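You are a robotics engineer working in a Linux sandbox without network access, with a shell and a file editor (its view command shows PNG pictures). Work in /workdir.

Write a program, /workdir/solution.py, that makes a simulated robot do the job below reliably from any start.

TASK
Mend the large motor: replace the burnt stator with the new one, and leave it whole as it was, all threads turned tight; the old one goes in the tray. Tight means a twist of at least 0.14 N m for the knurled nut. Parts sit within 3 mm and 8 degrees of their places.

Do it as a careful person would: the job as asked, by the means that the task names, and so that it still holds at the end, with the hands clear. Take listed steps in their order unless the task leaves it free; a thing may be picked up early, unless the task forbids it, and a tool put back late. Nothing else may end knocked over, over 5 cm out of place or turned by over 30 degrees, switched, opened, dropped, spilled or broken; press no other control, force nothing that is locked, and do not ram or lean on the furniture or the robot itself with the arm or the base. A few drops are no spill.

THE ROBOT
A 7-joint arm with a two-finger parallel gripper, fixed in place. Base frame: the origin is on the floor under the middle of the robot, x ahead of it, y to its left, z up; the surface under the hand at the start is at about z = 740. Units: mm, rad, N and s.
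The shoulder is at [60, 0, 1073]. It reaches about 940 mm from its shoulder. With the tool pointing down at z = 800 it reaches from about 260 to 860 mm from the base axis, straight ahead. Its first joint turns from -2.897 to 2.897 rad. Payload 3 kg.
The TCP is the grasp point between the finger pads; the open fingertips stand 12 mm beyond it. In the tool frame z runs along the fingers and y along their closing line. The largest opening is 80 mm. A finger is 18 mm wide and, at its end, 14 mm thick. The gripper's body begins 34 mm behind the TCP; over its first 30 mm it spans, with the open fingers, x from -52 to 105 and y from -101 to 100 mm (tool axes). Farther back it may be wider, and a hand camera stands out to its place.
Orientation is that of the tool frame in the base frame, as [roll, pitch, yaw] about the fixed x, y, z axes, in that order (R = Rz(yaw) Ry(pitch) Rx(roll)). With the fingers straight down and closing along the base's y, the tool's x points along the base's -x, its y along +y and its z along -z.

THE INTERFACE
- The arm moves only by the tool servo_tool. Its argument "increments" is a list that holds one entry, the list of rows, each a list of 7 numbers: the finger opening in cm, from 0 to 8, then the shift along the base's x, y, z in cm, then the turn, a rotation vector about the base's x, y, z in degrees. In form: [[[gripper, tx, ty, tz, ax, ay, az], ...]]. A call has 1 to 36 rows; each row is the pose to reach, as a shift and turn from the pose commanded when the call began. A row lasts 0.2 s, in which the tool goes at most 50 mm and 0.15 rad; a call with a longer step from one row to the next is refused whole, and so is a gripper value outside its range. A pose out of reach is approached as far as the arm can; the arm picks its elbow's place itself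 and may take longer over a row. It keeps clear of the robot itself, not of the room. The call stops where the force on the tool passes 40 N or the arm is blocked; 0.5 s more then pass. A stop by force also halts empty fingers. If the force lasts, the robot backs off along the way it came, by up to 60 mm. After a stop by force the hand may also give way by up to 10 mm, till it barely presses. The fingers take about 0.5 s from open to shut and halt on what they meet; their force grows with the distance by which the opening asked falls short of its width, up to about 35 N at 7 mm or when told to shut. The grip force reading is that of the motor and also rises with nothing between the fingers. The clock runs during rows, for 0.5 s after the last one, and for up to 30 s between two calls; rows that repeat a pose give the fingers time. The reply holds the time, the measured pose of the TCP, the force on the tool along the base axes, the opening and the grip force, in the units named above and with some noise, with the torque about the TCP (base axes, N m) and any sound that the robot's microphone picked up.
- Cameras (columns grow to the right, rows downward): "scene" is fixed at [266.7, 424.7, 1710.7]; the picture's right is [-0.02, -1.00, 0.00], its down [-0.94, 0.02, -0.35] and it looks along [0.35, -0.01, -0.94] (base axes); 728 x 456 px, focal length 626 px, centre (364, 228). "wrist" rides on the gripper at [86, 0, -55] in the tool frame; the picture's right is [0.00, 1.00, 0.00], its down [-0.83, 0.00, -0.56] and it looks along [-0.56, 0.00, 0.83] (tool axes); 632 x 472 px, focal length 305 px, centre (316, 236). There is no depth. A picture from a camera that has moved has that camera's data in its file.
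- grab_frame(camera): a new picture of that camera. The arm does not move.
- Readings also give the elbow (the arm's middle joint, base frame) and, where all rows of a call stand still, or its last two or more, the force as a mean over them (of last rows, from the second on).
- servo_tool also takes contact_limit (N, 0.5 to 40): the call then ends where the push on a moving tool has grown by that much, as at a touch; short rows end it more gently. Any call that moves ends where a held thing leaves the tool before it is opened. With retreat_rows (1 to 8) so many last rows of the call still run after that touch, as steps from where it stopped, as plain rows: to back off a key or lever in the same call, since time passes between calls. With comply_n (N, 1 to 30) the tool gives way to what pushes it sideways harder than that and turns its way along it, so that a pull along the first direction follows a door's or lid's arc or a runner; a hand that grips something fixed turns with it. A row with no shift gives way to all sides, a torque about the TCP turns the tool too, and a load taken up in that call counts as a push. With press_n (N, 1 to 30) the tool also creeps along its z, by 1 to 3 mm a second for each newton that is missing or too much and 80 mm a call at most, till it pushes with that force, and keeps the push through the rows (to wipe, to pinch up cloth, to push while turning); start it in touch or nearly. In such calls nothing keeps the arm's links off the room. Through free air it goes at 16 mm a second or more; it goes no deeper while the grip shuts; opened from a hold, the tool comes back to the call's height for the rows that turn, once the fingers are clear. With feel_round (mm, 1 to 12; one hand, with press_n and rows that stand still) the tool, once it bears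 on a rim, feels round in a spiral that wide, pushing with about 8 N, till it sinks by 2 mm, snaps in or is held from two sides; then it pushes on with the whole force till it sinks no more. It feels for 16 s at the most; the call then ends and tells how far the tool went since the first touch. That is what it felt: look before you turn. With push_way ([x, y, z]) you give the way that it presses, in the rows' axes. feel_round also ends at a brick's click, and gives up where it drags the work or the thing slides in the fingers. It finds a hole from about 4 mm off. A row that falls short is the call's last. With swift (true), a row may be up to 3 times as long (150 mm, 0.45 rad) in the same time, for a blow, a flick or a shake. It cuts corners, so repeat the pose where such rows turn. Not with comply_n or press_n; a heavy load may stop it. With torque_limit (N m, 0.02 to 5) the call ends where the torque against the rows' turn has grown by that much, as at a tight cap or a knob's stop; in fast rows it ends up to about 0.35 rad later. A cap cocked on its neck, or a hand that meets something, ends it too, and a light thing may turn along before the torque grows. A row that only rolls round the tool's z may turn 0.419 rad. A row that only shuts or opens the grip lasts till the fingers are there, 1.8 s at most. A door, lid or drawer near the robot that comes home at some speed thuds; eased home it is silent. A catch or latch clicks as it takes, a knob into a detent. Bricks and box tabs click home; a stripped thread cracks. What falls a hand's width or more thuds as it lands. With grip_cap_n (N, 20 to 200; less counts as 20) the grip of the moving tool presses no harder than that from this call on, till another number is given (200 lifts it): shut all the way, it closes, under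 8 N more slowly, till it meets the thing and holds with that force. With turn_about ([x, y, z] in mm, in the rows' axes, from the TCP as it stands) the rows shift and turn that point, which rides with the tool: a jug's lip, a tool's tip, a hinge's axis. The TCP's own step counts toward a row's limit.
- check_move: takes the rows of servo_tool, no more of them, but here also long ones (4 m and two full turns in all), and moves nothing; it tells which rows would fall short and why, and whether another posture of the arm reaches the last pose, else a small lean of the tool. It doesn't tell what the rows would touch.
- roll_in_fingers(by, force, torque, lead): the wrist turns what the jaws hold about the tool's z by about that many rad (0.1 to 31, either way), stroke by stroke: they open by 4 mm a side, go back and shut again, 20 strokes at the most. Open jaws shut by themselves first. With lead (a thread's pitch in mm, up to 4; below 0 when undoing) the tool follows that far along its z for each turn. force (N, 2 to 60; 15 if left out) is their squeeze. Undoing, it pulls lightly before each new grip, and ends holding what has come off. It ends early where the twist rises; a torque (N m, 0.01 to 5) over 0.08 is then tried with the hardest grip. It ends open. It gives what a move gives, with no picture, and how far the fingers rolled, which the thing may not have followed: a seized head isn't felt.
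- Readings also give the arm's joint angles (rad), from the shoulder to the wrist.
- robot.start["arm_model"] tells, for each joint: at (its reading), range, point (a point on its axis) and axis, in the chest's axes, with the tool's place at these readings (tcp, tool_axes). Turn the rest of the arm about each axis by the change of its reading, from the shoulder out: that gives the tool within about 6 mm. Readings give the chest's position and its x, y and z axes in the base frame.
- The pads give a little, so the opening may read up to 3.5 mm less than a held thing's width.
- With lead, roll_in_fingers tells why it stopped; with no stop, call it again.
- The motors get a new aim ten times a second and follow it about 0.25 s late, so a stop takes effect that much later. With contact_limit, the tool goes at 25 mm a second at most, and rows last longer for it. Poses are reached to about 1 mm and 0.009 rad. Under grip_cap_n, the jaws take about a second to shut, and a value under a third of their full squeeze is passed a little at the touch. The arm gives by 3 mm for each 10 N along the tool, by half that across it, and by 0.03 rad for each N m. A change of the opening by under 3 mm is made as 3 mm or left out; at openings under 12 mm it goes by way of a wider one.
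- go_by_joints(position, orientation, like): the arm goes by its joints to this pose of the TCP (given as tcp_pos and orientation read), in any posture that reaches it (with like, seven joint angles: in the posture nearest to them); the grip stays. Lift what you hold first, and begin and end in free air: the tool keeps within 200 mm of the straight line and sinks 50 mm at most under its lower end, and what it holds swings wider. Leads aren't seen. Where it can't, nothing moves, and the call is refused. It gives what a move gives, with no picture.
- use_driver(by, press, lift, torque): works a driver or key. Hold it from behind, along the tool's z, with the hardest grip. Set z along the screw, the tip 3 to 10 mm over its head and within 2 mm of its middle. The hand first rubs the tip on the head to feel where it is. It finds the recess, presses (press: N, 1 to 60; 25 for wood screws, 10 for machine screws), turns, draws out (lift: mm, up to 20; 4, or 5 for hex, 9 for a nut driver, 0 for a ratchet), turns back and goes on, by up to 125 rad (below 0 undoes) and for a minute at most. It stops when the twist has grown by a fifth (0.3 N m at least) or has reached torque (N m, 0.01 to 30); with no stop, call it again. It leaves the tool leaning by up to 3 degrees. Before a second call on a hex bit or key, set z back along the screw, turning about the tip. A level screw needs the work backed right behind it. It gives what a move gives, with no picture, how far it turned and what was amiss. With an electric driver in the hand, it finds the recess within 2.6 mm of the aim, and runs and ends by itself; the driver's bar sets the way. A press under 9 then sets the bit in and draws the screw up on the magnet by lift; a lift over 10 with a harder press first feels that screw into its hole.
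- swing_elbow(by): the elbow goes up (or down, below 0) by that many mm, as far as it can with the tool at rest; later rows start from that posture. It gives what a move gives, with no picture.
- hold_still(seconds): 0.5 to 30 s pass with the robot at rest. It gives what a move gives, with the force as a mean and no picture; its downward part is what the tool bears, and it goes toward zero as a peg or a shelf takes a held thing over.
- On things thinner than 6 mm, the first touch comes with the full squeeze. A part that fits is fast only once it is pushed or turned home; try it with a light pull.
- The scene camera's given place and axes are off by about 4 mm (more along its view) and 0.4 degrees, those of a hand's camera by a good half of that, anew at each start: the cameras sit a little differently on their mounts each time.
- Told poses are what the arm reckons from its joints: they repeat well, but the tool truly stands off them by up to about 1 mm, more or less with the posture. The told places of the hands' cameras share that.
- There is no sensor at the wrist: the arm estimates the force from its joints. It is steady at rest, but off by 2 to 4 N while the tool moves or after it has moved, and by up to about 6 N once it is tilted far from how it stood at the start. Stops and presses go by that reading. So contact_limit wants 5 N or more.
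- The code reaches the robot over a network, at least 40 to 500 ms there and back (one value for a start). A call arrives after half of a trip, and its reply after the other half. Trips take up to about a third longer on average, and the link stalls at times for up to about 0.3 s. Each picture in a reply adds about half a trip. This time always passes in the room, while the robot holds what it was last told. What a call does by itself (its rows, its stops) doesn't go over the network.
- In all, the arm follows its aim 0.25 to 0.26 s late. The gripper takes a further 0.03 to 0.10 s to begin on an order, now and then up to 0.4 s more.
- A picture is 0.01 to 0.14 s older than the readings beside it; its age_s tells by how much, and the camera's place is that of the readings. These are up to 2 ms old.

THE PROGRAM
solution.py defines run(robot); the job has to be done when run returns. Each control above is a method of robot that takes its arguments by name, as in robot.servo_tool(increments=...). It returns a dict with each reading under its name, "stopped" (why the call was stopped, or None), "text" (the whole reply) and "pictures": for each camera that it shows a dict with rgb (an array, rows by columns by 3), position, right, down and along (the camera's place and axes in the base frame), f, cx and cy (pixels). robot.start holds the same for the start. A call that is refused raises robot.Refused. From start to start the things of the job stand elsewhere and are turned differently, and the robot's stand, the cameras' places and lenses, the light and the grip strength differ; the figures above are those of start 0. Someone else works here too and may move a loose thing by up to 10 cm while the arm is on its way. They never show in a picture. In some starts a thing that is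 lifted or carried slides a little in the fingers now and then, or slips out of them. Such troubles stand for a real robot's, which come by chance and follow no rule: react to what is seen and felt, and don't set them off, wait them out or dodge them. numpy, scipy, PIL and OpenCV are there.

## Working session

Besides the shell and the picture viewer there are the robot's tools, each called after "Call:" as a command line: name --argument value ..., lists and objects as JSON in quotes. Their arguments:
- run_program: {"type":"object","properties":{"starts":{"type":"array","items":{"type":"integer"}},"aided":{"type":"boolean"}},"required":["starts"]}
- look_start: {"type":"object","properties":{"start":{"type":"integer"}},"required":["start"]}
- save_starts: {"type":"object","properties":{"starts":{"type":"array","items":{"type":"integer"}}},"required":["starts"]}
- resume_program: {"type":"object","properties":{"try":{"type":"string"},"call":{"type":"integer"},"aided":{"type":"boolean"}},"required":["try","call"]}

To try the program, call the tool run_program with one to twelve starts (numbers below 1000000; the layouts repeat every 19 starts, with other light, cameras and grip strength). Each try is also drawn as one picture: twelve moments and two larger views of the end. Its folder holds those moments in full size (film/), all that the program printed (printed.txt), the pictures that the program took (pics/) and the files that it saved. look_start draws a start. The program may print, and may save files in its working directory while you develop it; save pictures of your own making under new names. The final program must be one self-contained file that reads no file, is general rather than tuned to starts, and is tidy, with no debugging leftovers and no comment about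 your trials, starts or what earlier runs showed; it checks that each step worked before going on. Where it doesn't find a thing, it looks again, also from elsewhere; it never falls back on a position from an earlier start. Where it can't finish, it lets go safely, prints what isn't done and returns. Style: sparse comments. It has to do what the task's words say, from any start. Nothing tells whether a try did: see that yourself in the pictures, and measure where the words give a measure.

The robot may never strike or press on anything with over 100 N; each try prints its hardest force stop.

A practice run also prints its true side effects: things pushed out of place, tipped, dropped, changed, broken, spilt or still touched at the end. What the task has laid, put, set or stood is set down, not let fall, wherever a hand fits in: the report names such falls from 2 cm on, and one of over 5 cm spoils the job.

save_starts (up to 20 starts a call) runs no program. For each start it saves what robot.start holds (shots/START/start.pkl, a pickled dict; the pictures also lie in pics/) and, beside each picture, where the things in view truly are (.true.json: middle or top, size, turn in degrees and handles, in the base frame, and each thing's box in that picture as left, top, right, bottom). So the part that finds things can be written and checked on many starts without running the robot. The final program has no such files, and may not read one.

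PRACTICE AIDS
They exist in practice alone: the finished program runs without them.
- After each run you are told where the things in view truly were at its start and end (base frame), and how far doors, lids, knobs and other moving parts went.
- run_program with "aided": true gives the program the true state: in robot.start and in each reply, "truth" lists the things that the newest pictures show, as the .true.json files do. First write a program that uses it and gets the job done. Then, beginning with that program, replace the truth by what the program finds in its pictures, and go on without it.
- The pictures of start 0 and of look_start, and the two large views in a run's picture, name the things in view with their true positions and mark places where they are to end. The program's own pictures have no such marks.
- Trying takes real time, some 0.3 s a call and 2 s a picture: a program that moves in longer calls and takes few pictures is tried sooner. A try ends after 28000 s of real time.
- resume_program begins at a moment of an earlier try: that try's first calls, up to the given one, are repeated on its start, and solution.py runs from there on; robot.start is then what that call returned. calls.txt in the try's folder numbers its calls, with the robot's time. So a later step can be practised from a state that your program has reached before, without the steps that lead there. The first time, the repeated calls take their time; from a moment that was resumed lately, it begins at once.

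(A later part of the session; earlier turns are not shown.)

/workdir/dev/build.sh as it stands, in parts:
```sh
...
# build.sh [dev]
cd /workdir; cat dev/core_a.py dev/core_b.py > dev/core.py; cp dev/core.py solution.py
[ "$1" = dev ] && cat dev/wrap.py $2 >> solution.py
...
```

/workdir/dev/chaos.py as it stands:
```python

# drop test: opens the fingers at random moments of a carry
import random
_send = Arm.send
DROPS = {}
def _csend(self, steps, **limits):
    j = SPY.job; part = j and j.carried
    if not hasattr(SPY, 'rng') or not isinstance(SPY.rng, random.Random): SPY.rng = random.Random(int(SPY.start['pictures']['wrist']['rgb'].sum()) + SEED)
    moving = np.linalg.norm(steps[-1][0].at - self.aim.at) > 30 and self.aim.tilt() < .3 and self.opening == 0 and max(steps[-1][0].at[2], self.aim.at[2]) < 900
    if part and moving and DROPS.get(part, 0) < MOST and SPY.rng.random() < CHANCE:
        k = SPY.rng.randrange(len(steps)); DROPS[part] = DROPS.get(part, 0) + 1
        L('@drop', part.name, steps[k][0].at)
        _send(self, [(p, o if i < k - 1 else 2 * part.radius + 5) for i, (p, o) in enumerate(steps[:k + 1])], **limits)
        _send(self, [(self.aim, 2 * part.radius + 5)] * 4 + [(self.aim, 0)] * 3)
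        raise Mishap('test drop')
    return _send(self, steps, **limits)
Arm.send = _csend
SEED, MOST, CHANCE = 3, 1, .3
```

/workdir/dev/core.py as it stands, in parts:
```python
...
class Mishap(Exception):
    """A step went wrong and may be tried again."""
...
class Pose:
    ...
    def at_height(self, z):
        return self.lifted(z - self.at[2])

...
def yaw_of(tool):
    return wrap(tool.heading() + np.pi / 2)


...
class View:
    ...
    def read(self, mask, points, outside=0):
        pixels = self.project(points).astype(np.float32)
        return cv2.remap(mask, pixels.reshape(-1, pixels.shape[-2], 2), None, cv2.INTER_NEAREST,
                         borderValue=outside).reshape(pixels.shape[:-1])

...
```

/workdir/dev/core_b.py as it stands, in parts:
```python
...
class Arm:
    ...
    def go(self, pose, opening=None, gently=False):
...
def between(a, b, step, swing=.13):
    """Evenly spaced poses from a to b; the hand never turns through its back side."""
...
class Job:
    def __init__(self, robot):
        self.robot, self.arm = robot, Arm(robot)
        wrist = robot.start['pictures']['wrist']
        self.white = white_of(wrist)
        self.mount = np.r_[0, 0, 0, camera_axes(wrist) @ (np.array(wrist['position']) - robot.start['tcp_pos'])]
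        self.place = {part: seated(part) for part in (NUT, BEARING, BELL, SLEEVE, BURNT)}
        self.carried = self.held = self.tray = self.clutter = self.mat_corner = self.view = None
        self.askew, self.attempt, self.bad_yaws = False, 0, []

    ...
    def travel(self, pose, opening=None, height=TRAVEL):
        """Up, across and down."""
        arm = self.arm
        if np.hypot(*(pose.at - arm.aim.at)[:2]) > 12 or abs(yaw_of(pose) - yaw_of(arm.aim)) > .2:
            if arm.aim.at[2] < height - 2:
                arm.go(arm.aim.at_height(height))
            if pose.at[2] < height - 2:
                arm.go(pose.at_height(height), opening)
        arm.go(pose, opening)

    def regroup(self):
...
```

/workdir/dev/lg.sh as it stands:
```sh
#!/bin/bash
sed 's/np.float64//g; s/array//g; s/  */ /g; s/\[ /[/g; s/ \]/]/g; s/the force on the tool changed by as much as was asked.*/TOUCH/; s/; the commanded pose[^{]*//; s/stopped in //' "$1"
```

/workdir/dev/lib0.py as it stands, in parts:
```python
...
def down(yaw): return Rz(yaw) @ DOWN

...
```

```bash
cd /workdir; dev/lg.sh runs/027_start18/log.txt | awk '/@drop burnt/{f=1} f' | grep -v "^ fit\|pic v" | cut -c1-200 | head -90
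```

```text
@drop burnt stator [50.92 21.24 862.]
155 320.2 servo [50.8 21. 862.2] yaw -20.3 tilt 0.3 F [-2.1 0.2 0.4] Tz -0.2 w 46.0 elb -32 
156 322.8 servo [50.7 20.9 862.2] yaw -20.0 tilt 0.1 F [-1.9 0.2 0.4] Tz -0.2 w 0.0 elb -32 
!! scrap test drop
>> back_off
157 324.2 servo [50.7 20.9 862.2] yaw -20.0 tilt 0.1 F [-1.8 0.4 0.5] Tz -0.2 w 10.0 elb -32 
158 325.6 servo {'conta': 20} [50.7 21.1 869.7] yaw -20.0 tilt 0.1 F [-1.8 1.3 -2.1] Tz -0.14 w 10.0 elb -32 
 after ('knurled ', ([-20.6, -100.6, 747.]), 'yaw', 46, 'tilt', 0) ('ball bea', ([-79.3, -109.7, 744.]), 'yaw', 0, 'tilt', 0) ('motor be', ([-33.4, -172.7, 757.]), 'yaw', 0, 'tilt', 0) ('spacer s', ([
>> pick burnt stator
>> locate burnt stator
>> inspect burnt stator 
159 328.6 servo [70.2 5.7 875.] yaw 51.6 tilt 0.1 F [-3.7 2.3 -0.5] Tz -0.22 w 10.0 elb 4 
 found None None true c [174.5 -130.4 753.] yaw 172 tilt 180
>> search burnt stator 
161 332.2 servo [-20.4 -130.2 999.9] yaw -0.0 tilt 0.1 F [-0.8 1.9 -0.8] Tz -0.13 w 10.0 elb -19 
162 333.4 go_by {'posit': [414.2, 352.9, 999.9], 'orien': [3.142, 0.002, -2.356], 'like': [(1.083559670206516), -0.052, -0.3, 2.328, 0.0, 0.864, 0.003]} [-20.1 -130. 999.8] yaw 0.1 tilt 0.0 F [-0.6 1.
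163 334.6 servo [-20.1 -130. 999.9] yaw 0.1 tilt 0.0 F [-0.7 1.8 -0.7] Tz -0.12 w 10.0 elb -20 
>> inspect burnt stator 
165 337.5 servo [115.6 -144.6 875.1] yaw 51.4 tilt 0.1 F [-1.5 2.2 0.2] Tz 0.03 w 10.0 elb 7 
 found None None true c [174.5 -130.4 753.] yaw 172 tilt 180
167 341.9 servo [-130.2 -240.5 1000.4] yaw -0.0 tilt 0.2 F [-0.1 1.3 0.4] Tz 0.06 w 10.0 elb -27 
169 344.6 servo [-110.2 -40.5 979.4] yaw 0.1 tilt 0.2 F [0.1 0.8 0.1] Tz -0.31 w 10.0 elb -39 
171 347.1 servo [69.8 -39.8 979.8] yaw 0.1 tilt 0.2 F [-1.6 1.4 -0.2] Tz -0.19 w 10.0 elb 2 
173 349.4 servo [-0.8 -0.5 850.3] yaw 0.1 tilt 0.3 F [-2.4 1. 1.1] Tz -0.08 w 10.0 elb -15 
!! locate the burnt stator was not found
!! pick the burnt stator was not found
>> back_off
175 351.7 servo [-0.1 -0.2 849.7] yaw 0.1 tilt 0.2 F [-2.5 0.8 1.2] Tz 0.0 w 20.0 elb -15 
176 353.5 servo {'conta': 20} [-0.4 -0.4 869.7] yaw 0.1 tilt 0.2 F [-1.9 0.1 -0.8] Tz -0.25 w 20.0 elb -15 
 after ('knurled ', ([-20.6, -100.6, 747.]), 'yaw', 46, 'tilt', 0) ('ball bea', ([-79.3, -109.7, 744.]), 'yaw', 0, 'tilt', 0) ('motor be', ([-33.4, -172.7, 757.]), 'yaw', 0, 'tilt', 0) ('spacer s', ([
>> pick burnt stator
>> locate burnt stator
>> inspect burnt stator 
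177 355.8 servo [31.5 5.3 874.6] yaw -51.7 tilt 0.2 F [-1.6 2.6 -0.2] Tz -0.06 w 20.0 elb -24 
 found None None true c [174.5 -130.4 753.] yaw 172 tilt 180
>> search burnt stator 
179 360.1 servo [-19.4 -129.9 999.9] yaw -0.3 tilt 0.1 F [-1.5 0.2 -0.5] Tz -0.02 w 20.0 elb -20 
180 361.4 go_by {'posit': [415.1, 352.4, 999.9], 'orien': [3.14, 0.002, -2.36], 'like': [(1.0815819275067111), -0.051, -0.3, 2.327, 0.0, 0.866, 0.0]} [-19.4 -129.8 999.8] yaw -0.3 tilt 0.1 F [-1.3 0.3
181 362.6 servo [-19.4 -129.8 999.8] yaw -0.3 tilt 0.1 F [-1.3 0.1 -0.4] Tz -0.02 w 20.0 elb -20 
>> inspect burnt stator 
183 365.6 servo [116.3 -145. 875.] yaw -51.6 tilt 0.2 F [-1.1 1.6 -0.4] Tz 0.1 w 20.0 elb 6 
 found (([176.27, -122.91, 739.9]), 'hd -95.6 tilt 0.0') 2 true c [174.5 -130.4 753.] yaw 172 tilt 180
>> plan_grip burnt stator (([176.27, -122.91, 739.9]), 'hd -95.6 tilt 0.0')
 plan roughly False tool yaw -6 crowd 58
185 368.8 servo [143.3 -134.6 864.] yaw -31.0 tilt 0.4 F [-1. 1.3 0.8] Tz -0.11 w 57.0 elb 18 row 5: the force on the tool passed its limit at 40 N (the readings are from after the stop); the c 
!! pick the arm stopped on its way (row 5: the force on the tool passed its limit at 40 N (the readings are from after the stop)
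>> back_off
186 370.4 servo [143.2 -134.6 864.1] yaw -31.0 tilt 0.3 F [-0.1 1.2 0.9] Tz -0.08 w 67.0 elb 18 
187 371.8 servo {'conta': 20} [143.1 -134.6 870.3] yaw -31.0 tilt 0.3 F [-0. -0.3 -1.] Tz -0.11 w 67.0 elb 18 
188 372.9 swing {'by': 300} [143.1 -134.6 870.3] yaw -31.0 tilt 0.3 F [-0.1 -0.2 -1.1] Tz -0.1 w 67.0 elb 18 {'out of reach, approached as far as the arm can': 'row 1'}
TEXT 'clock: 372.9\ntcp_pos: [526.8, 234.3, 870.3]\norientation: [-3.137, 0.002, -2.896]\nft_force: [-0.2, -0.1, -1.1]\ntorque: [0.15, -0.31, -0.1]\ngrip_width: 67.0\ngrasp_force: 0.1\njoint angles: [
 after ('knurled ', ([-20.6, -100.6, 747.]), 'yaw', 46, 'tilt', 0) ('ball bea', ([-79.3, -109.7, 744.]), 'yaw', 0, 'tilt', 0) ('motor be', ([-33.4, -172.7, 757.]), 'yaw', 0, 'tilt', 0) ('spacer s', ([
>> pick burnt stator
>> locate burnt stator
>> inspect burnt stator 
189 374.9 servo [115.6 -148. 874.6] yaw -0.0 tilt 0.1 F [0.2 0.2 -0.4] Tz -0.14 w 67.0 elb 15 
 found (([176.42, -122.76, 739.9]), 'hd -94.2 tilt 0.0') 2 true c [174.5 -130.4 753.] yaw 172 tilt 180
>> plan_grip burnt stator (([176.42, -122.76, 739.9]), 'hd -94.2 tilt 0.0')
 plan roughly False tool yaw -4 crowd 58
191 377.4 servo [137. -137.7 864.2] yaw -2.2 tilt 0.7 F [-2.9 0.8 0.8] Tz -0.25 w 57.0 elb 22 row 3: the force on the tool passed its limit at 40 N (the readings are from after the stop); the c 
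!! pick the arm stopped on its way (row 3: the force on the tool passed its limit at 40 N (the readings are from after the stop)
>> back_off
192 379.0 servo [136.8 -137.7 864.4] yaw -1.6 tilt 0.5 F [0.5 2.5 -0.4] Tz -0.02 w 67.0 elb 22 
193 380.4 servo {'conta': 20} [136.8 -137.8 870.] yaw -1.6 tilt 0.5 F [-1.1 0.5 -1.6] Tz -0.16 w 67.0 elb 22 
194 381.5 swing {'by': 300} [136.8 -137.9 869.9] yaw -1.6 tilt 0.5 F [-1. 0.7 -1.7] Tz -0.15 w 67.0 elb 22 {'out of reach, approached as far as the arm can': 'row 1'}
 after ('knurled ', ([-20.6, -100.6, 747.]), 'yaw', 46, 'tilt', 0) ('ball bea', ([-79.3, -109.7, 744.]), 'yaw', 0, 'tilt', 0) ('motor be', ([-33.4, -172.7, 757.]), 'yaw', 0, 'tilt', 0) ('spacer s', ([
195 383.7 servo [-20.2 -129.8 999.7] yaw -0.4 tilt 0.1 F [-2.1 0.4 -0.9] Tz 0.0 w 67.0 elb -23 
>> pick burnt stator
>> locate burnt stator
>> inspect burnt stator 
197 386.6 servo [116.1 -138.6 874.8] yaw 51.2 tilt 0.0 F [-1.6 1.6 -0.3] Tz -0.02 w 67.0 elb 19 
 found None None true c [174.5 -130.4 753.] yaw 172 tilt 180
>> search burnt stator 
199 391.2 servo [-19.9 -130. 1000.2] yaw -0.4 tilt 0.3 F [-2.1 1.8 0.] Tz -0.06 w 67.0 elb -23 
200 392.7 go_by {'posit': [414.7, 352.7, 1000.2], 'orien': [-3.141, -0.005, -2.363], 'like': [(1.0825709161948576), -0.051, -0.3, 2.323, 0.0, 0.873, 0.0]} [-20.1 -129.5 1000.3] yaw -0.3 tilt 0.3 F [-1
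201 393.9 servo [-19.8 -129.5 1000.3] yaw -0.3 tilt 0.3 F [-1.6 2.3 1.3] Tz -0.01 w 67.0 elb -19 
>> inspect burnt stator 
203 396.7 servo [115.8 -144.3 874.5] yaw 51.4 tilt 0.1 F [-0.8 0.1 -0.3] Tz -0.1 w 67.0 elb -3 
 found None None true c [174.5 -130.4 753.] yaw 172 tilt 180
205 401.4 servo [-130.2 -240.5 999.5] yaw -0.3 tilt 0.1 F [-0.8 1.6 0.2] Tz -0.27 w 67.0 elb -12 
207 404.0 servo [-109.8 -40.4 979.7] yaw -0.3 tilt 0.1 F [-0.8 0.1 1.5] Tz -0.08 w 67.0 elb -49 
209 406.4 servo [70.7 -40.5 979.1] yaw -0.3 tilt 0.1 F [-0.7 1.6 -0.3] Tz -0.08 w 67.0 elb -8 
211 408.7 servo [0.1 -0.9 849.9] yaw -0.3 tilt 0.1 F [-2.3 1.2 -0.4] Tz -0.14 w 67.0 elb -32 
!! locate the burnt stator was not found
!! pick the burnt stator was not found
>> back_off
213 411.2 servo [0.2 -0.9 850.] yaw -0.3 tilt 0.1 F [-2.3 1.1 -0.3] Tz -0.15 w 77.0 elb -32 
214 413.2 servo {'conta': 20} [-0. -0.2 869.9] yaw -0.3 tilt 0.1 F [-1.8 1.3 0.9] Tz 0.03 w 77.0 elb -31 
 after ('knurled ', ([-20.6, -100.6, 747.]), 'yaw', 46, 'tilt', 0) ('ball bea', ([-79.3, -109.7, 744.]), 'yaw', 0, 'tilt', 0) ('motor be', ([-33.4, -172.7, 757.]), 'yaw', 0, 'tilt', 0) ('spacer s', ([
215 415.2 servo [-19.9 -129.7 1000.2] yaw 0.3 tilt 0.1 F [-0.1 1.3 0.4] Tz -0.01 w 77.0 elb -19 
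```

```bash
cd /workdir; for s in 15 12; do echo == $s; dev/lg.sh runs/027_start$s/log.txt | awk '/@drop/{f=1} f' | grep  "@drop\|after\|found\|>>\|pic" | cut -c1-260 | head -32; done; grep -h TEXT runs/027*/log.txt | head -1 | cut -c1-900
```

```text
== 15
@drop ball bearing [-32. -158. 850.]
>> back_off
 after ('knurled ', ([-19.8, -100.1, 747.]), 'yaw', 45, 'tilt', 0) ('ball bea', ([2.4, -488.4, 50.]), 'yaw', -76, 'tilt', 0) ('motor be', ([-0.4, -0.5, 783.]), 'yaw', 0, 'tilt', 0) ('spacer s', ([0.3, 0.2, 790.]), 'yaw', 0, 'tilt', 0) ('new stat', ([-44.6, 103
>> pick ball bearing
>> locate ball bearing
>> inspect ball bearing 
86 pic v011 wrist
 found None None true c [2.4 -488.4 50.] yaw -76 tilt 0
>> search ball bearing 
90 pic v012 wrist
>> inspect ball bearing 
92 pic v013 wrist
 found None None true c [2.4 -488.4 50.] yaw -76 tilt 0
94 pic v014 wrist
96 pic v015 wrist
>> inspect ball bearing 
98 pic v016 wrist
 found None None true c [2.4 -488.4 50.] yaw -76 tilt 0
>> inspect ball bearing 
100 pic v017 wrist
 found None None true c [2.4 -488.4 50.] yaw -76 tilt 0
102 pic v018 wrist
>> inspect ball bearing 
104 pic v019 wrist
 found None None true c [2.4 -488.4 50.] yaw -76 tilt 0
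106 pic v020 wrist
!! locate the ball bearing was not found
!! pick the ball bearing was not found
>> back_off
 after ('knurled ', ([-19.8, -100.1, 747.]), 'yaw', 45, 'tilt', 0) ('ball bea', ([2.4, -488.4, 50.]), 'yaw', -76, 'tilt', 0) ('motor be', ([-0.4, -0.5, 783.]), 'yaw', 0, 'tilt', 0) ('spacer s', ([0.3, 0.2, 790.]), 'yaw', 0, 'tilt', 0) ('new stat', ([-44.6, 103
>> pick ball bearing
>> locate ball bearing
== 12
@drop knurled nut [-6.67 -33.33 851.]
>> back_off
 after ('knurled ', ([-33. , -631.3, 60.]), 'yaw', 130, 'tilt', 90) ('ball bea', ([-0.9, 0.3, 804.]), 'yaw', 0, 'tilt', 0) ('motor be', ([-0.9, 0.3, 783.]), 'yaw', 0, 'tilt', 0) ('spacer s', ([-0.9, 0.3, 790.]), 'yaw', 0, 'tilt', 0) ('new stat', ([-121.5, -64.
>> pick knurled nut
>> locate knurled nut
>> inspect knurled nut 
74 pic v009 wrist
 found None None true c [-33. -631.3 60.] yaw 130 tilt 90
>> search knurled nut 
78 pic v010 wrist
80 pic v011 wrist
82 pic v012 wrist
84 pic v013 wrist
86 pic v014 wrist
!! locate the knurled nut was not found
!! pick the knurled nut was not found
>> back_off
 after ('knurled ', ([-33. , -631.3, 60.]), 'yaw', 130, 'tilt', 90) ('ball bea', ([-0.9, 0.3, 804.]), 'yaw', 0, 'tilt', 0) ('motor be', ([-0.9, 0.3, 783.]), 'yaw', 0, 'tilt', 0) ('spacer s', ([-0.9, 0.3, 790.]), 'yaw', 0, 'tilt', 0) ('new stat', ([-121.5, -64.
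>> pick knurled nut
>> locate knurled nut
>> inspect knurled nut 
90 pic v015 wrist
 found None None true c [-33. -631.3 60.] yaw 130 tilt 90
>> search knurled nut 
95 pic v016 wrist
97 pic v017 wrist
99 pic v018 wrist
101 pic v019 wrist
103 pic v020 wrist
!! locate the knurled nut was not found
!! pick the knurled nut was not found
>> back_off
TEXT 'clock: 372.9\ntcp_pos: [526.8, 234.3, 870.3]\norientation: [-3.137, 0.002, -2.896]\nft_force: [-0.2, -0.1, -1.1]\ntorque: [0.15, -0.31, -0.1]\ngrip_width: 67.0\ngrasp_force: 0.1\njoint angles: [0.604, 0.258, -0.134, 2.323, 0.054, 0.564, 0.183]\nelbow: [198.0, 82.0, 1358.1]\nout of reach, approached as far as the arm can: row 1\nchest position: [0.1, -0.0, 1073.1]\nchest axes: [[1.0, 0.0, 0.0], [0.0, 1.0, 0.0], [0.0, 0.0, 1.0]]\nstops so far: 1, the hardest at 40 N'
```

```bash
cd /workdir; dev/lg.sh runs/027_start2/log.txt | awk '/@drop burnt/{f=1} f' | grep -v "^ fit\|pic v\|after\|>> back\|>> pick\|>> loc\|^!! pick" | cut -c1-170 | awk '/>> pick new|>> inspect new/{s=1} /@drop knurled/{s=0} !s' | head -75; grep -l "left the tool" runs/*/log.txt | tr '\n' ' '
```

```text
@drop burnt stator [120.84 -25.11 792.]
142 287.6 servo [120.8 -25. 792.6] yaw 29.9 tilt 0.2 F [0.6 1.1 -0.7] Tz 0.13 w 46.1 elb -27 
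143 289.9 servo [120.7 -25.2 792.5] yaw 29.9 tilt 0.2 F [0.8 1.1 -0.7] Tz 0.13 w 0.0 elb -27 
!! scrap test drop
144 291.4 servo [120.7 -25.2 792.5] yaw 29.9 tilt 0.2 F [0.8 1. -0.7] Tz 0.12 w 9.9 elb -27 
145 295.5 servo {'conta': 20} [120.2 -25.3 869.5] yaw 29.9 tilt 0.2 F [0.9 1.1 -0.1] Tz 0.13 w 9.9 elb -34 
>> inspect burnt stator 
146 297.1 servo [115.4 -40.2 874.9] yaw 51.7 tilt 0.4 F [0.5 1.2 -0.8] Tz 0.11 w 9.9 elb -27 
 found (([105.25, 14.89, 744.01]), 'hd 128.7 tilt 0.0') 2 true c [100.3 19.8 758.] yaw 38 tilt 179
>> plan_grip burnt stator (([105.25, 14.89, 744.01]), 'hd 128.7 tilt 0.0')
 plan roughly False tool yaw 39 crowd 0
148 299.7 servo [104.7 15. 849.2] yaw 38.7 tilt 0.3 F [0.9 0.5 -0.1] Tz 0.06 w 57.1 elb -30 
149 301.0 servo [104.8 14.9 794.1] yaw 38.7 tilt 0.3 F [1.1 1.1 0.2] Tz 0.2 w 57.1 elb -25 
151 303.2 servo {'conta': 6} [105. 15.2 777.6] yaw 38.7 tilt 0.3 F [0. -0.3 1.9] Tz 0.18 w 57.1 elb -23 row 6: TOUCH
152 304.7 servo [105.2 15.2 777.9] yaw 38.6 tilt 0.6 F [0.7 0.1 1.1] Tz 0.07 w 67.3 elb -23 
153 309.4 servo {'conta': 20} [104.8 14.8 869.9] yaw 38.7 tilt 0.7 F [-0.1 -0.2 -1.2] Tz 0.01 w 67.3 elb -28 
>> inspect burnt stator 
154 313.0 servo [85.3 -0.7 874.7] yaw -51.6 tilt 0.5 F [0.1 -0.8 -0.4] Tz 0.23 w 67.3 elb -78 
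 found None None true c [101. 20.5 758.] yaw 38 tilt 179
>> search burnt stator 
156 317.2 servo [-19.8 -130.8 999.5] yaw -0.0 tilt 0.5 F [0.7 0. -0.5] Tz 0.22 w 67.3 elb -102 
157 318.2 go_by {'posit': [519.5, 317.5, 999.5], 'orien': [3.142, 0.009, -2.362], 'like': [(0.9046387641811686), 0.11, -0.3, 2.129, 0.0, 0.897, -0.192]} [-19.7 -130.5 999
158 319.3 servo [-19.7 -130.5 999.4] yaw -0.1 tilt 0.4 F [0.7 0. -0.5] Tz 0.21 w 67.3 elb -102 
>> inspect burnt stator 
160 322.0 servo [86.1 7.9 875.3] yaw -51.5 tilt 0.3 F [1. 0.6 0.4] Tz 0.15 w 67.3 elb -81 
 found None None true c [101. 20.5 758.] yaw 38 tilt 179
162 326.7 servo [-130.2 -240. 1000.1] yaw 0.2 tilt 0.2 F [-1.1 1.6 0.] Tz 0.11 w 67.3 elb -103 
164 329.2 servo [-110.2 -40.2 979.5] yaw 0.1 tilt 0.1 F [0.8 0.4 -0.8] Tz 0.27 w 67.3 elb -138 
166 331.6 servo [69.8 -40.6 980.4] yaw 0.1 tilt 0.1 F [-0.1 1.9 -0.1] Tz 0.04 w 67.3 elb -87 
168 333.6 servo [-0.4 -0.8 849.7] yaw 0.1 tilt 0.1 F [1.7 1.3 -0.8] Tz 0.1 w 67.3 elb -107 
!! locate the burnt stator was not found
170 335.9 servo [-0.2 -0.2 850.1] yaw 0.1 tilt 0.1 F [0.8 0.9 -0.4] Tz 0.04 w 77.1 elb -107 
171 337.8 servo {'conta': 20} [-0.1 -0. 870.3] yaw 0.1 tilt 0.1 F [0.3 1.3 0.3] Tz 0.05 w 77.1 elb -107 
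>> inspect burnt stator 
172 339.5 servo [105.7 -9.3 875.3] yaw 0.1 tilt 0.1 F [0.1 1.1 0.] Tz 0.24 w 77.1 elb -66 
 found (([106.33, 16.18, 744.01]), 'hd 127.2 tilt 0.0') 2 true c [101. 20.5 758.] yaw 38 tilt 179
>> plan_grip burnt stator (([106.33, 16.18, 744.01]), 'hd 127.2 tilt 0.0')
 plan roughly False tool yaw 37 crowd 0
174 342.6 servo [106.9 17.1 850.1] yaw 37.4 tilt 0.1 F [1.2 0.5 0.] Tz 0.02 w 57.1 elb -47 
175 343.9 servo [106.9 16.6 794.1] yaw 37.2 tilt 0.1 F [2. 0.4 0.7] Tz 0.25 w 57.1 elb -42 
177 346.1 servo {'conta': 6} [107. 17. 777.4] yaw 37.3 tilt 0.1 F [0.7 0.1 0.9] Tz 0.3 w 57.4 elb -40 row 6: TOUCH
178 347.6 servo [107. 17. 777.4] yaw 37.3 tilt 0.1 F [0.5 0.5 -0.2] Tz 0.27 w 67.3 elb -40 
179 352.3 servo {'conta': 20} [106.6 16.4 870.3] yaw 37.3 tilt 0.5 F [0.4 0.6 -0.1] Tz 0.09 w 67.3 elb -44 
180 354.4 servo [-20.3 -130.3 1000.3] yaw 0.0 tilt 0.4 F [-0.1 2.3 -0.9] Tz 0.21 w 67.3 elb -103 
@drop knurled nut [10.75 -38.16 851.]
298 553.9 servo [10.3 -37.9 851.1] yaw 39.9 tilt 0.2 F [0.6 0.4 0.3] Tz -0.1 w 32.5 elb -86 {'heard': 'thud'}
299 556.2 servo [10.1 -37.8 851.2] yaw 39.9 tilt 0.1 F [0.8 0.5 0.1] Tz -0.03 w 0.0 elb -86 
!! carry_to_shaft test drop
!! screw_on test drop
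300 557.7 servo [10.1 -37.9 851.2] yaw 39.9 tilt 0.1 F [0.8 0.5 0.2] Tz -0.03 w 9.9 elb -86 
301 559.4 servo {'conta': 20} [9.9 -38.2 870.2] yaw 39.9 tilt 0.1 F [0.6 -0.1 0.] Tz 0.18 w 9.9 elb -87 
>> inspect knurled nut 
302 560.8 servo [29.6 -53.5 849.4] yaw 51.7 tilt 0.3 F [1.8 1. -0.3] Tz 0.27 w 9.9 elb -73 
 found (([16.26, -62. , 755.]), 'hd -90.0 tilt 0.0') 0 true c [16.6 -62. 747.] yaw 72 tilt 0
>> plan_grip knurled nut (([16.26, -62. , 755.]), 'hd -90.0 tilt 0.0')
 plan roughly False tool yaw 0 crowd 150
304 564.0 servo [16.7 -62.4 849.8] yaw 0.0 tilt 0.1 F [1.6 0.8 -1.3] Tz 0.03 w 44.1 elb -103 
305 567.5 servo {'conta': 6} [16.9 -62. 788.7] yaw 0.1 tilt 0.1 F [1.8 0.6 -0.3] Tz 0.15 w 44.1 elb -99 
307 570.1 servo {'conta': 6} [16.9 -61.6 764.] yaw 0.1 tilt 0.2 F [1.6 0.3 -0.4] Tz 0.0 w 44.1 elb -96 row 7: TOUCH
308 571.4 servo [16.9 -61.6 764.1] yaw 0.1 tilt 0.1 F [1.5 0.4 -0.9] Tz 0.0 w 53.9 elb -96 
309 576.7 servo {'conta': 20} [17.2 -62.2 869.9] yaw 0.1 tilt 0.1 F [1.6 0.1 0.7] Tz 0.07 w 53.9 elb -99 
>> inspect knurled nut 
310 579.0 servo [-3.1 -77.5 850.4] yaw -51.5 tilt 0.2 F [0.6 1.7 -0.5] Tz 0.14 w 53.9 elb -131 
 found (([16.91, -61.62, 755.]), 'hd -90.0 tilt 0.0') 0 true c [16.6 -62. 747.] yaw 72 tilt 0
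>> plan_grip knurled nut (([16.91, -61.62, 755.]), 'hd -90.0 tilt 0.0')
 plan roughly False tool yaw 30 crowd 150
312 583.0 servo [17.2 -62.5 849.8] yaw 29.9 tilt 0.2 F [0.4 0.3 0.1] Tz 0.06 w 44.1 elb -87 
313 586.5 servo {'conta': 6} [17.1 -62.3 789.1] yaw 29.8 tilt 0.2 F [0.2 1.3 -0.2] Tz 0.16 w 44.1 elb -81 
315 588.5 servo {'conta': 6} [16.8 -62. 776.8] yaw 29.8 tilt 0.2 F [1.4 0.7 0.7] Tz 0.14 w 44.1 elb -79 row 5: TOUCH
316 589.8 servo [16.8 -62. 776.8] yaw 29.8 tilt 0.2 F [1.3 0.8 0.6] Tz 0.13 w 53.9 elb -79 
317 594.5 servo {'conta': 20} [17.1 -61.8 870.1] yaw 29.8 tilt 0.2 F [2.1 1.4 -1.] Tz 0.07 w 53.9 elb -85 
>> inspect knurled nut 
318 596.4 servo [17.2 -86.2 850.] yaw -0.0 tilt 0.1 F [1.3 -0.2 0.4] Tz -0.01 w 53.9 elb -95 
 found (([16.9 , -61.72, 755.]), 'hd -90.0 tilt 0.0') 0 true c [16.6 -62. 747.] yaw 72 tilt 0
>> plan_grip knurled nut (([16.9 , -61.72, 755.]), 'hd -90.0 tilt 0.0')
runs/017_start9/log.txt runs/018_start14/log.txt runs/018_start9/log.txt runs/025_start4/log.txt runs/026_start16/log.txt 
```

View /workdir/runs/027_start2/film.png

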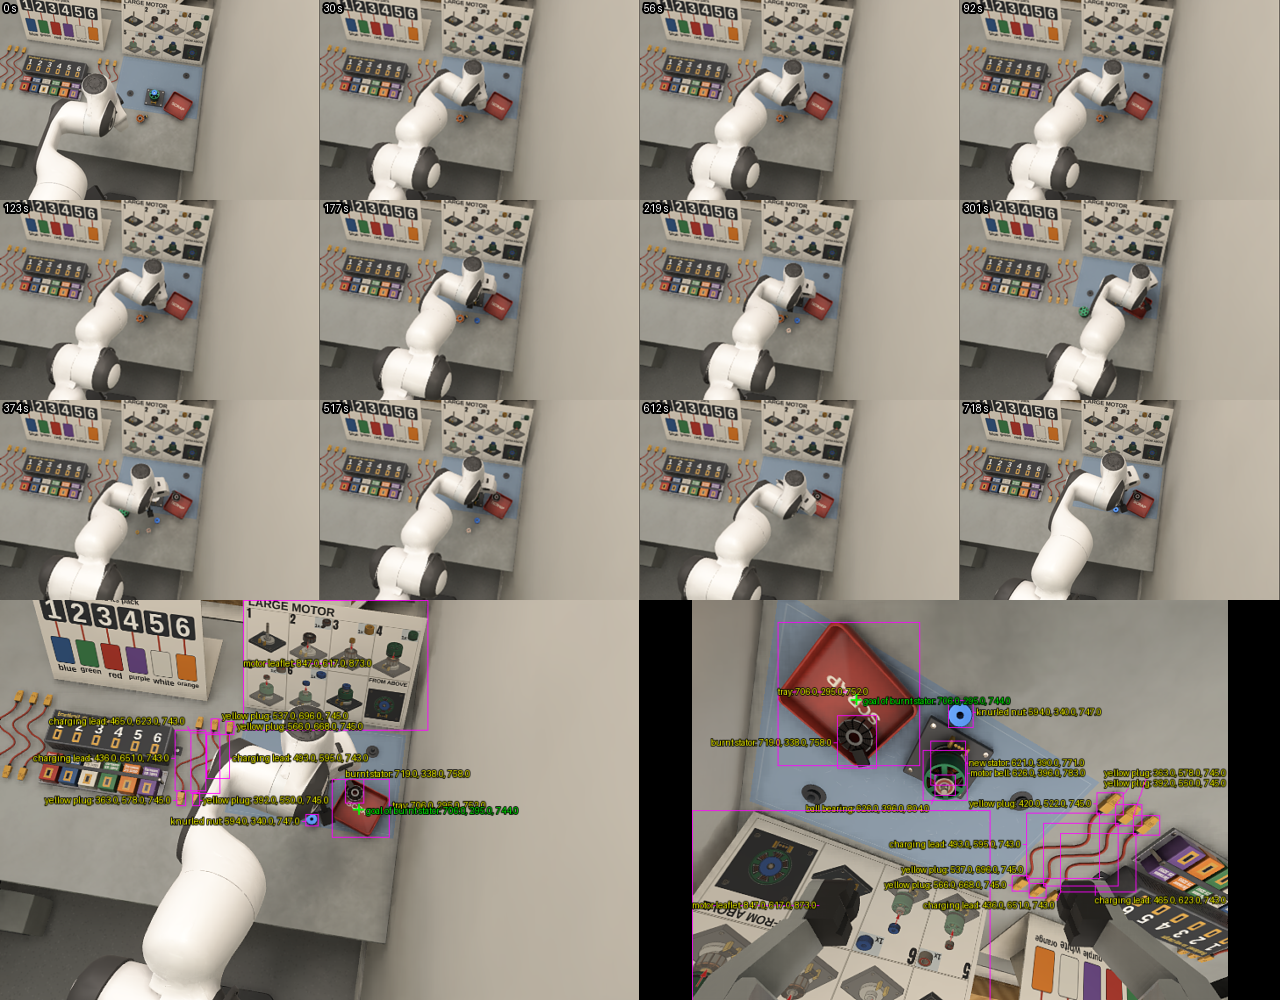

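```bash
cd /workdir
for f in runs/0{17,18,24,25,26,27}_*/log.txt; do grep -H -B1 "plan roughly" $f | grep -v "^--" | paste - - | sed 's/np.float64//g; s/array//g; s/  */ /g' | awk '$NF>0' | sed 's/runs.//; s/.log.txt->> plan_grip//; s/\t.*plan/ /' | cut -c1-150; done | grep -v "027_start2 knurled\|027_start18 burnt" | head -50; grep -h "    mat" runs/0{17,18}_*/log.txt | cut -c1-90 | head -20
```

```text
018_start10 motor bell (([ -0.14, 0. , 799.88]), 'hd -90.0 tilt 0.0')  roughly False tool yaw 0 crowd 41
018_start10 burnt stator (([ -0.03, -0. , 784.14]), 'hd -90.2 tilt 0.0')  roughly False tool yaw -0 crowd 84
018_start11 motor bell (([ -0.13, 0.02, 799.67]), 'hd -90.0 tilt 0.0')  roughly False tool yaw 0 crowd 43
018_start11 burnt stator (([ 0.05, -0.02, 783.23]), 'hd -89.8 tilt 0.0')  roughly False tool yaw 0 crowd 93
018_start12 motor bell (([ -0.18, 0.02, 799.49]), 'hd -90.0 tilt 0.0')  roughly False tool yaw 0 crowd 45
018_start12 burnt stator (([ 0.1 , -0. , 784.18]), 'hd -89.5 tilt 0.0')  roughly False tool yaw 0 crowd 83
018_start13 motor bell (([ 0.08, 0.05, 799.94]), 'hd -90.0 tilt 0.0')  roughly False tool yaw -0 crowd 41
018_start13 burnt stator (([ -0.08, -0.01, 784.69]), 'hd -90.3 tilt 0.0')  roughly False tool yaw -0 crowd 78
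018_start14 motor bell (([ -0.14, 0.01, 799.35]), 'hd -90.0 tilt 0.0')  roughly False tool yaw 0 crowd 47
018_start14 burnt stator (([ -0.03, -0. , 783.88]), 'hd -90.1 tilt 0.0')  roughly False tool yaw -0 crowd 86
018_start15 motor bell (([ -0.17, -0.01, 799.54]), 'hd -90.0 tilt 0.0')  roughly False tool yaw 0 crowd 45
018_start15 burnt stator (([ -0.04, -0. , 782.55]), 'hd -90.3 tilt 0.0')  roughly False tool yaw -0 crowd 99
018_start16 motor bell (([ -0.16, 0.03, 799.72]), 'hd -90.0 tilt 0.0')  roughly False tool yaw 0 crowd 43
018_start16 burnt stator (([ -0.01, 0. , 784.05]), 'hd -90.0 tilt 0.0')  roughly False tool yaw -0 crowd 85
018_start17 motor bell (([ -0.01, 0.02, 799.66]), 'hd -90.0 tilt 0.0')  roughly False tool yaw 0 crowd 43
018_start17 burnt stator (([ 0.03, 0.02, 784.17]), 'hd -89.8 tilt 0.0')  roughly False tool yaw 0 crowd 83
018_start18 motor bell (([ -0.13, 0.01, 799.86]), 'hd -90.0 tilt 0.0')  roughly False tool yaw 0 crowd 41
018_start18 burnt stator (([ 0.03, -0. , 783.61]), 'hd -89.9 tilt 0.0')  roughly False tool yaw 0 crowd 89
018_start4 motor bell (([ 0.12, 0.04, 799.8 ]), 'hd -90.0 tilt 0.0')  roughly False tool yaw -0 crowd 42
018_start4 burnt stator (([ -0.07, -0. , 783.29]), 'hd -90.3 tilt 0.0')  roughly False tool yaw -0 crowd 92
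018_start4 new stator (([-14.12, 187.16, 763.36]), 'hd -73.9 tilt 9.7')  roughly True tool yaw 16 crowd 21
018_start6 motor bell (([ 0.05, 0.02, 799.8 ]), 'hd -90.0 tilt 0.0')  roughly False tool yaw -0 crowd 42
018_start6 burnt stator (([ -0.04, 0. , 784.33]), 'hd -90.2 tilt 0.0')  roughly False tool yaw -0 crowd 82
018_start9 motor bell (([ -0.15, 0. , 799.5 ]), 'hd -90.0 tilt 0.0')  roughly False tool yaw 0 crowd 45
018_start9 burnt stator (([ 0.02, 0.01, 784.21]), 'hd -89.8 tilt 0.0')  roughly False tool yaw 0 crowd 83
018_start9 new stator (([ -4.93, 173.31, 763.3 ]), 'hd 92.9 tilt 7.8')  roughly False tool yaw -87 crowd 41
024_start11 motor bell (([ -0.11, 0.03, 799.47]), 'hd -90.0 tilt 0.0')  roughly False tool yaw -0 crowd 45
024_start16 motor bell (([ 0.15, 0.01, 799.62]), 'hd -90.0 tilt 0.0')  roughly False tool yaw -0 crowd 44
024_start16 burnt stator (([ 0.06, -0.01, 784.58]), 'hd -89.8 tilt 0.0')  roughly False tool yaw 0 crowd 79
024_start4 motor bell (([ -0.14, -0. , 799.7 ]), 'hd -90.0 tilt 0.0')  roughly False tool yaw 0 crowd 43
024_start4 motor bell (([ 0.05, 0.06, 800.23]), 'hd -90.0 tilt 0.0')  roughly False tool yaw 0 crowd 38
024_start4 burnt stator (([ -0.05, -0.01, 783.7 ]), 'hd -90.2 tilt 0.0')  roughly False tool yaw -0 crowd 88
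024_start7 motor bell (([ 0.14, 0.04, 800.33]), 'hd -90.0 tilt 0.0')  roughly False tool yaw 0 crowd 37
024_start7 motor bell (([ -0.04, 0.06, 800.35]), 'hd -90.0 tilt 0.0')  roughly False tool yaw -0 crowd 37
024_start7 burnt stator (([ -0.02, -0.02, 784.15]), 'hd -89.9 tilt 0.0')  roughly False tool yaw 0 crowd 83
025_start11 knurled nut (([-105.78, -19.8 , 753.99]), 'hd 96.1 tilt 90.0')  roughly False tool yaw -0 crowd 130
025_start11 motor bell (([ 0.14, 0.03, 799.78]), 'hd -90.0 tilt 0.0')  roughly False tool yaw 0 crowd 42
025_start11 burnt stator (([ 0.09, -0.01, 783.93]), 'hd -89.7 tilt 0.0')  roughly False tool yaw 0 crowd 86
025_start16 motor bell (([ 0.2 , 0.01, 799.85]), 'hd -90.0 tilt 0.0')  roughly False tool yaw -0 crowd 42
025_start4 motor bell (([ -0.01, 0.03, 799.11]), 'hd -90.0 tilt 0.0')  roughly False tool yaw -0 crowd 49
025_start4 burnt stator (([ 0.01, -0.01, 784.7 ]), 'hd -90.0 tilt 0.0')  roughly False tool yaw 0 crowd 78
025_start4 new stator (([-13.58, 187.44, 763.34]), 'hd -74.0 tilt 9.7')  roughly True tool yaw 16 crowd 23
025_start7 motor bell (([ 0.2 , 0.01, 799.79]), 'hd -90.0 tilt 0.0')  roughly False tool yaw 0 crowd 42
025_start7 burnt stator (([ -0.03, 0.01, 783.98]), 'hd -90.2 tilt 0.0')  roughly False tool yaw -0 crowd 85
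026_start15 motor bell (([ -0.02, 0.02, 799.92]), 'hd -90.0 tilt 0.0')  roughly False tool yaw -0 crowd 41
026_start15 burnt stator (([ 0.04, -0. , 785.36]), 'hd -89.9 tilt 0.0')  roughly False tool yaw 0 crowd 71
026_start16 motor bell (([ 0.19, 0.03, 799.79]), 'hd -90.0 tilt 0.0')  roughly False tool yaw 0 crowd 42
026_start16 burnt stator (([ -0.13, -0.01, 783.85]), 'hd -90.8 tilt 0.0')  roughly False tool yaw -1 crowd 87
026_start3 motor bell (([ 0.06, 0.03, 799.23]), 'hd -90.0 tilt 0.0')  roughly False tool yaw 0 crowd 48
026_start3 burnt stator (([ -0.09, 0.03, 784.55]), 'hd -90.2 tilt 0.0')  roughly False tool yaw -0 crowd 80
    mat [218. 202.] tray (array([100.36, -65.63, 744.  ]), 'hd 88.5 tilt 0.0') new (array(
    mat [216. 204.] tray (array([120.86, -25.24, 744.  ]), 'hd 67.8 tilt 0.0') new (array(
    mat [216. 206.] tray (array([139.64, -12.51, 744.  ]), 'hd 64.4 tilt 0.0') new (array(
    mat [218. 206.] tray (array([ 109.39, -102.96,  744.  ]), 'hd 14.9 tilt 0.0') new (arr
    mat [218. 204.] tray (array([135.12,   4.75, 744.  ]), 'hd 81.3 tilt 0.0') new (array(
    mat [218. 198.] tray (array([123.65,  45.83, 744.  ]), 'hd 70.6 tilt 0.0') new (array(
    mat [220. 208.] tray (array([101.,  27., 744.]), 'hd 90.0 tilt 0.0') new (array([  28.
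    mat [214. 204.] tray (array([151.73, -18.68, 744.  ]), 'hd 2.1 tilt 0.0') new (array([
    mat [218. 204.] tray (array([142.87, -25.  , 744.  ]), 'hd 1.8 tilt 0.0') new (array([
    mat [218. 208.] tray (array([125.99,  37.38, 744.  ]), 'hd 25.8 tilt 0.0') new (array(
    mat [218. 206.] tray (array([137.81,  31.85, 744.  ]), 'hd 3.8 tilt 0.0') new (array([
    mat [218. 206.] tray (array([128.79, -38.11, 744.  ]), 'hd 17.7 tilt 0.0') new (array(
    mat [218. 204.] tray (array([111.32, -65.78, 744.  ]), 'hd 75.4 tilt 0.0') new (array(
    mat [218. 204.] tray (array([121.65, -70.41, 744.  ]), 'hd 31.0 tilt 0.0') new (array(
    mat [214. 204.] tray (array([118.97,  27.9 , 744.  ]), 'hd 30.3 tilt 0.0') new (array(
    mat [218. 206.] tray (array([147.67, -38.8 , 744.  ]), 'hd 2.0 tilt 0.0') new (array([
    mat [216. 206.] tray (array([153.38,  64.67, 744.  ]), 'hd 4.1 tilt 0.0') new (array([
    mat [218. 206.] tray (array([ 109.24, -103.14,  744.  ]), 'hd 14.9 tilt 0.0') new (arr
    mat [216. 202.] tray (array([140.88,  -0.53, 744.  ]), 'hd 85.6 tilt 0.0') new (array(
    mat [214. 206.] tray (array([151.42, -19.02, 744.  ]), 'hd 2.2 tilt 0.0') new (array([
```

```bash
cd /workdir; cp dev/core_b.py dev/bak_b_027.py; python3 - <<'E'
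p='dev/core_b.py'; s=open(p).read()
def rep(a,b,n=1):
    global s
    assert s.count(a)==n,(a,s.count(a))
    s=s.replace(a,b)
rep('''        self.carried = self.held = self.tray = self.clutter = self.mat_corner = self.view = None
''','''        self.carried = self.held = self.tray = self.clutter = self.view = None
        self.mat_corner = np.full(2, np.inf)
''')
rep('''        """Up, across and down."""
        arm = self.arm
        if np.hypot(*(pose.at - arm.aim.at)[:2]) > 12 or abs(yaw_of(pose) - yaw_of(arm.aim)) > .2:
            if arm.aim.at[2] < height - 2:
                arm.go(arm.aim.at_height(height))
            if pose.at[2] < height - 2:
                arm.go(pose.at_height(height), opening)
        arm.go(pose, opening)
''','''        """Up, across and down; the hand turns only where it has room to."""
        arm = self.arm
        first, last = (p.at_height(max(p.at[2], height)) for p in (arm.aim, pose))
        if self.beyond(last) > 4:
            self.bad_yaws.append(yaw_of(pose))
            raise Mishap('the hand has no room there')
        if np.hypot(*(pose.at - arm.aim.at)[:2]) > 12 or abs(yaw_of(pose) - yaw_of(arm.aim)) > .2:
            tight = any(self.beyond(p) > 4 for p in between(first, last, 20))
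            for stage in (first, self.roomy(first), self.roomy(last), last) if tight else (first, last):
                if not np.allclose([stage.at, *stage.axes], [arm.aim.at, *arm.aim.axes], atol=.1):
                    arm.go(stage, None if stage is first else opening)
        if arm.aim is not last or pose.at[2] < height:
            arm.go(pose, opening)
''')
open(p,'w').write(s)
E
grep -n "def travel" -A22 dev/core_b.py | head -5
```

```text
308:    def travel(self, pose, opening=None, height=TRAVEL):
309-        """Up, across and down; the hand turns only where it has room to."""
310-        arm = self.arm
311-        first, last = (p.at_height(max(p.at[2], height)) for p in (arm.aim, pose))
312-        if self.beyond(last) > 4:
```

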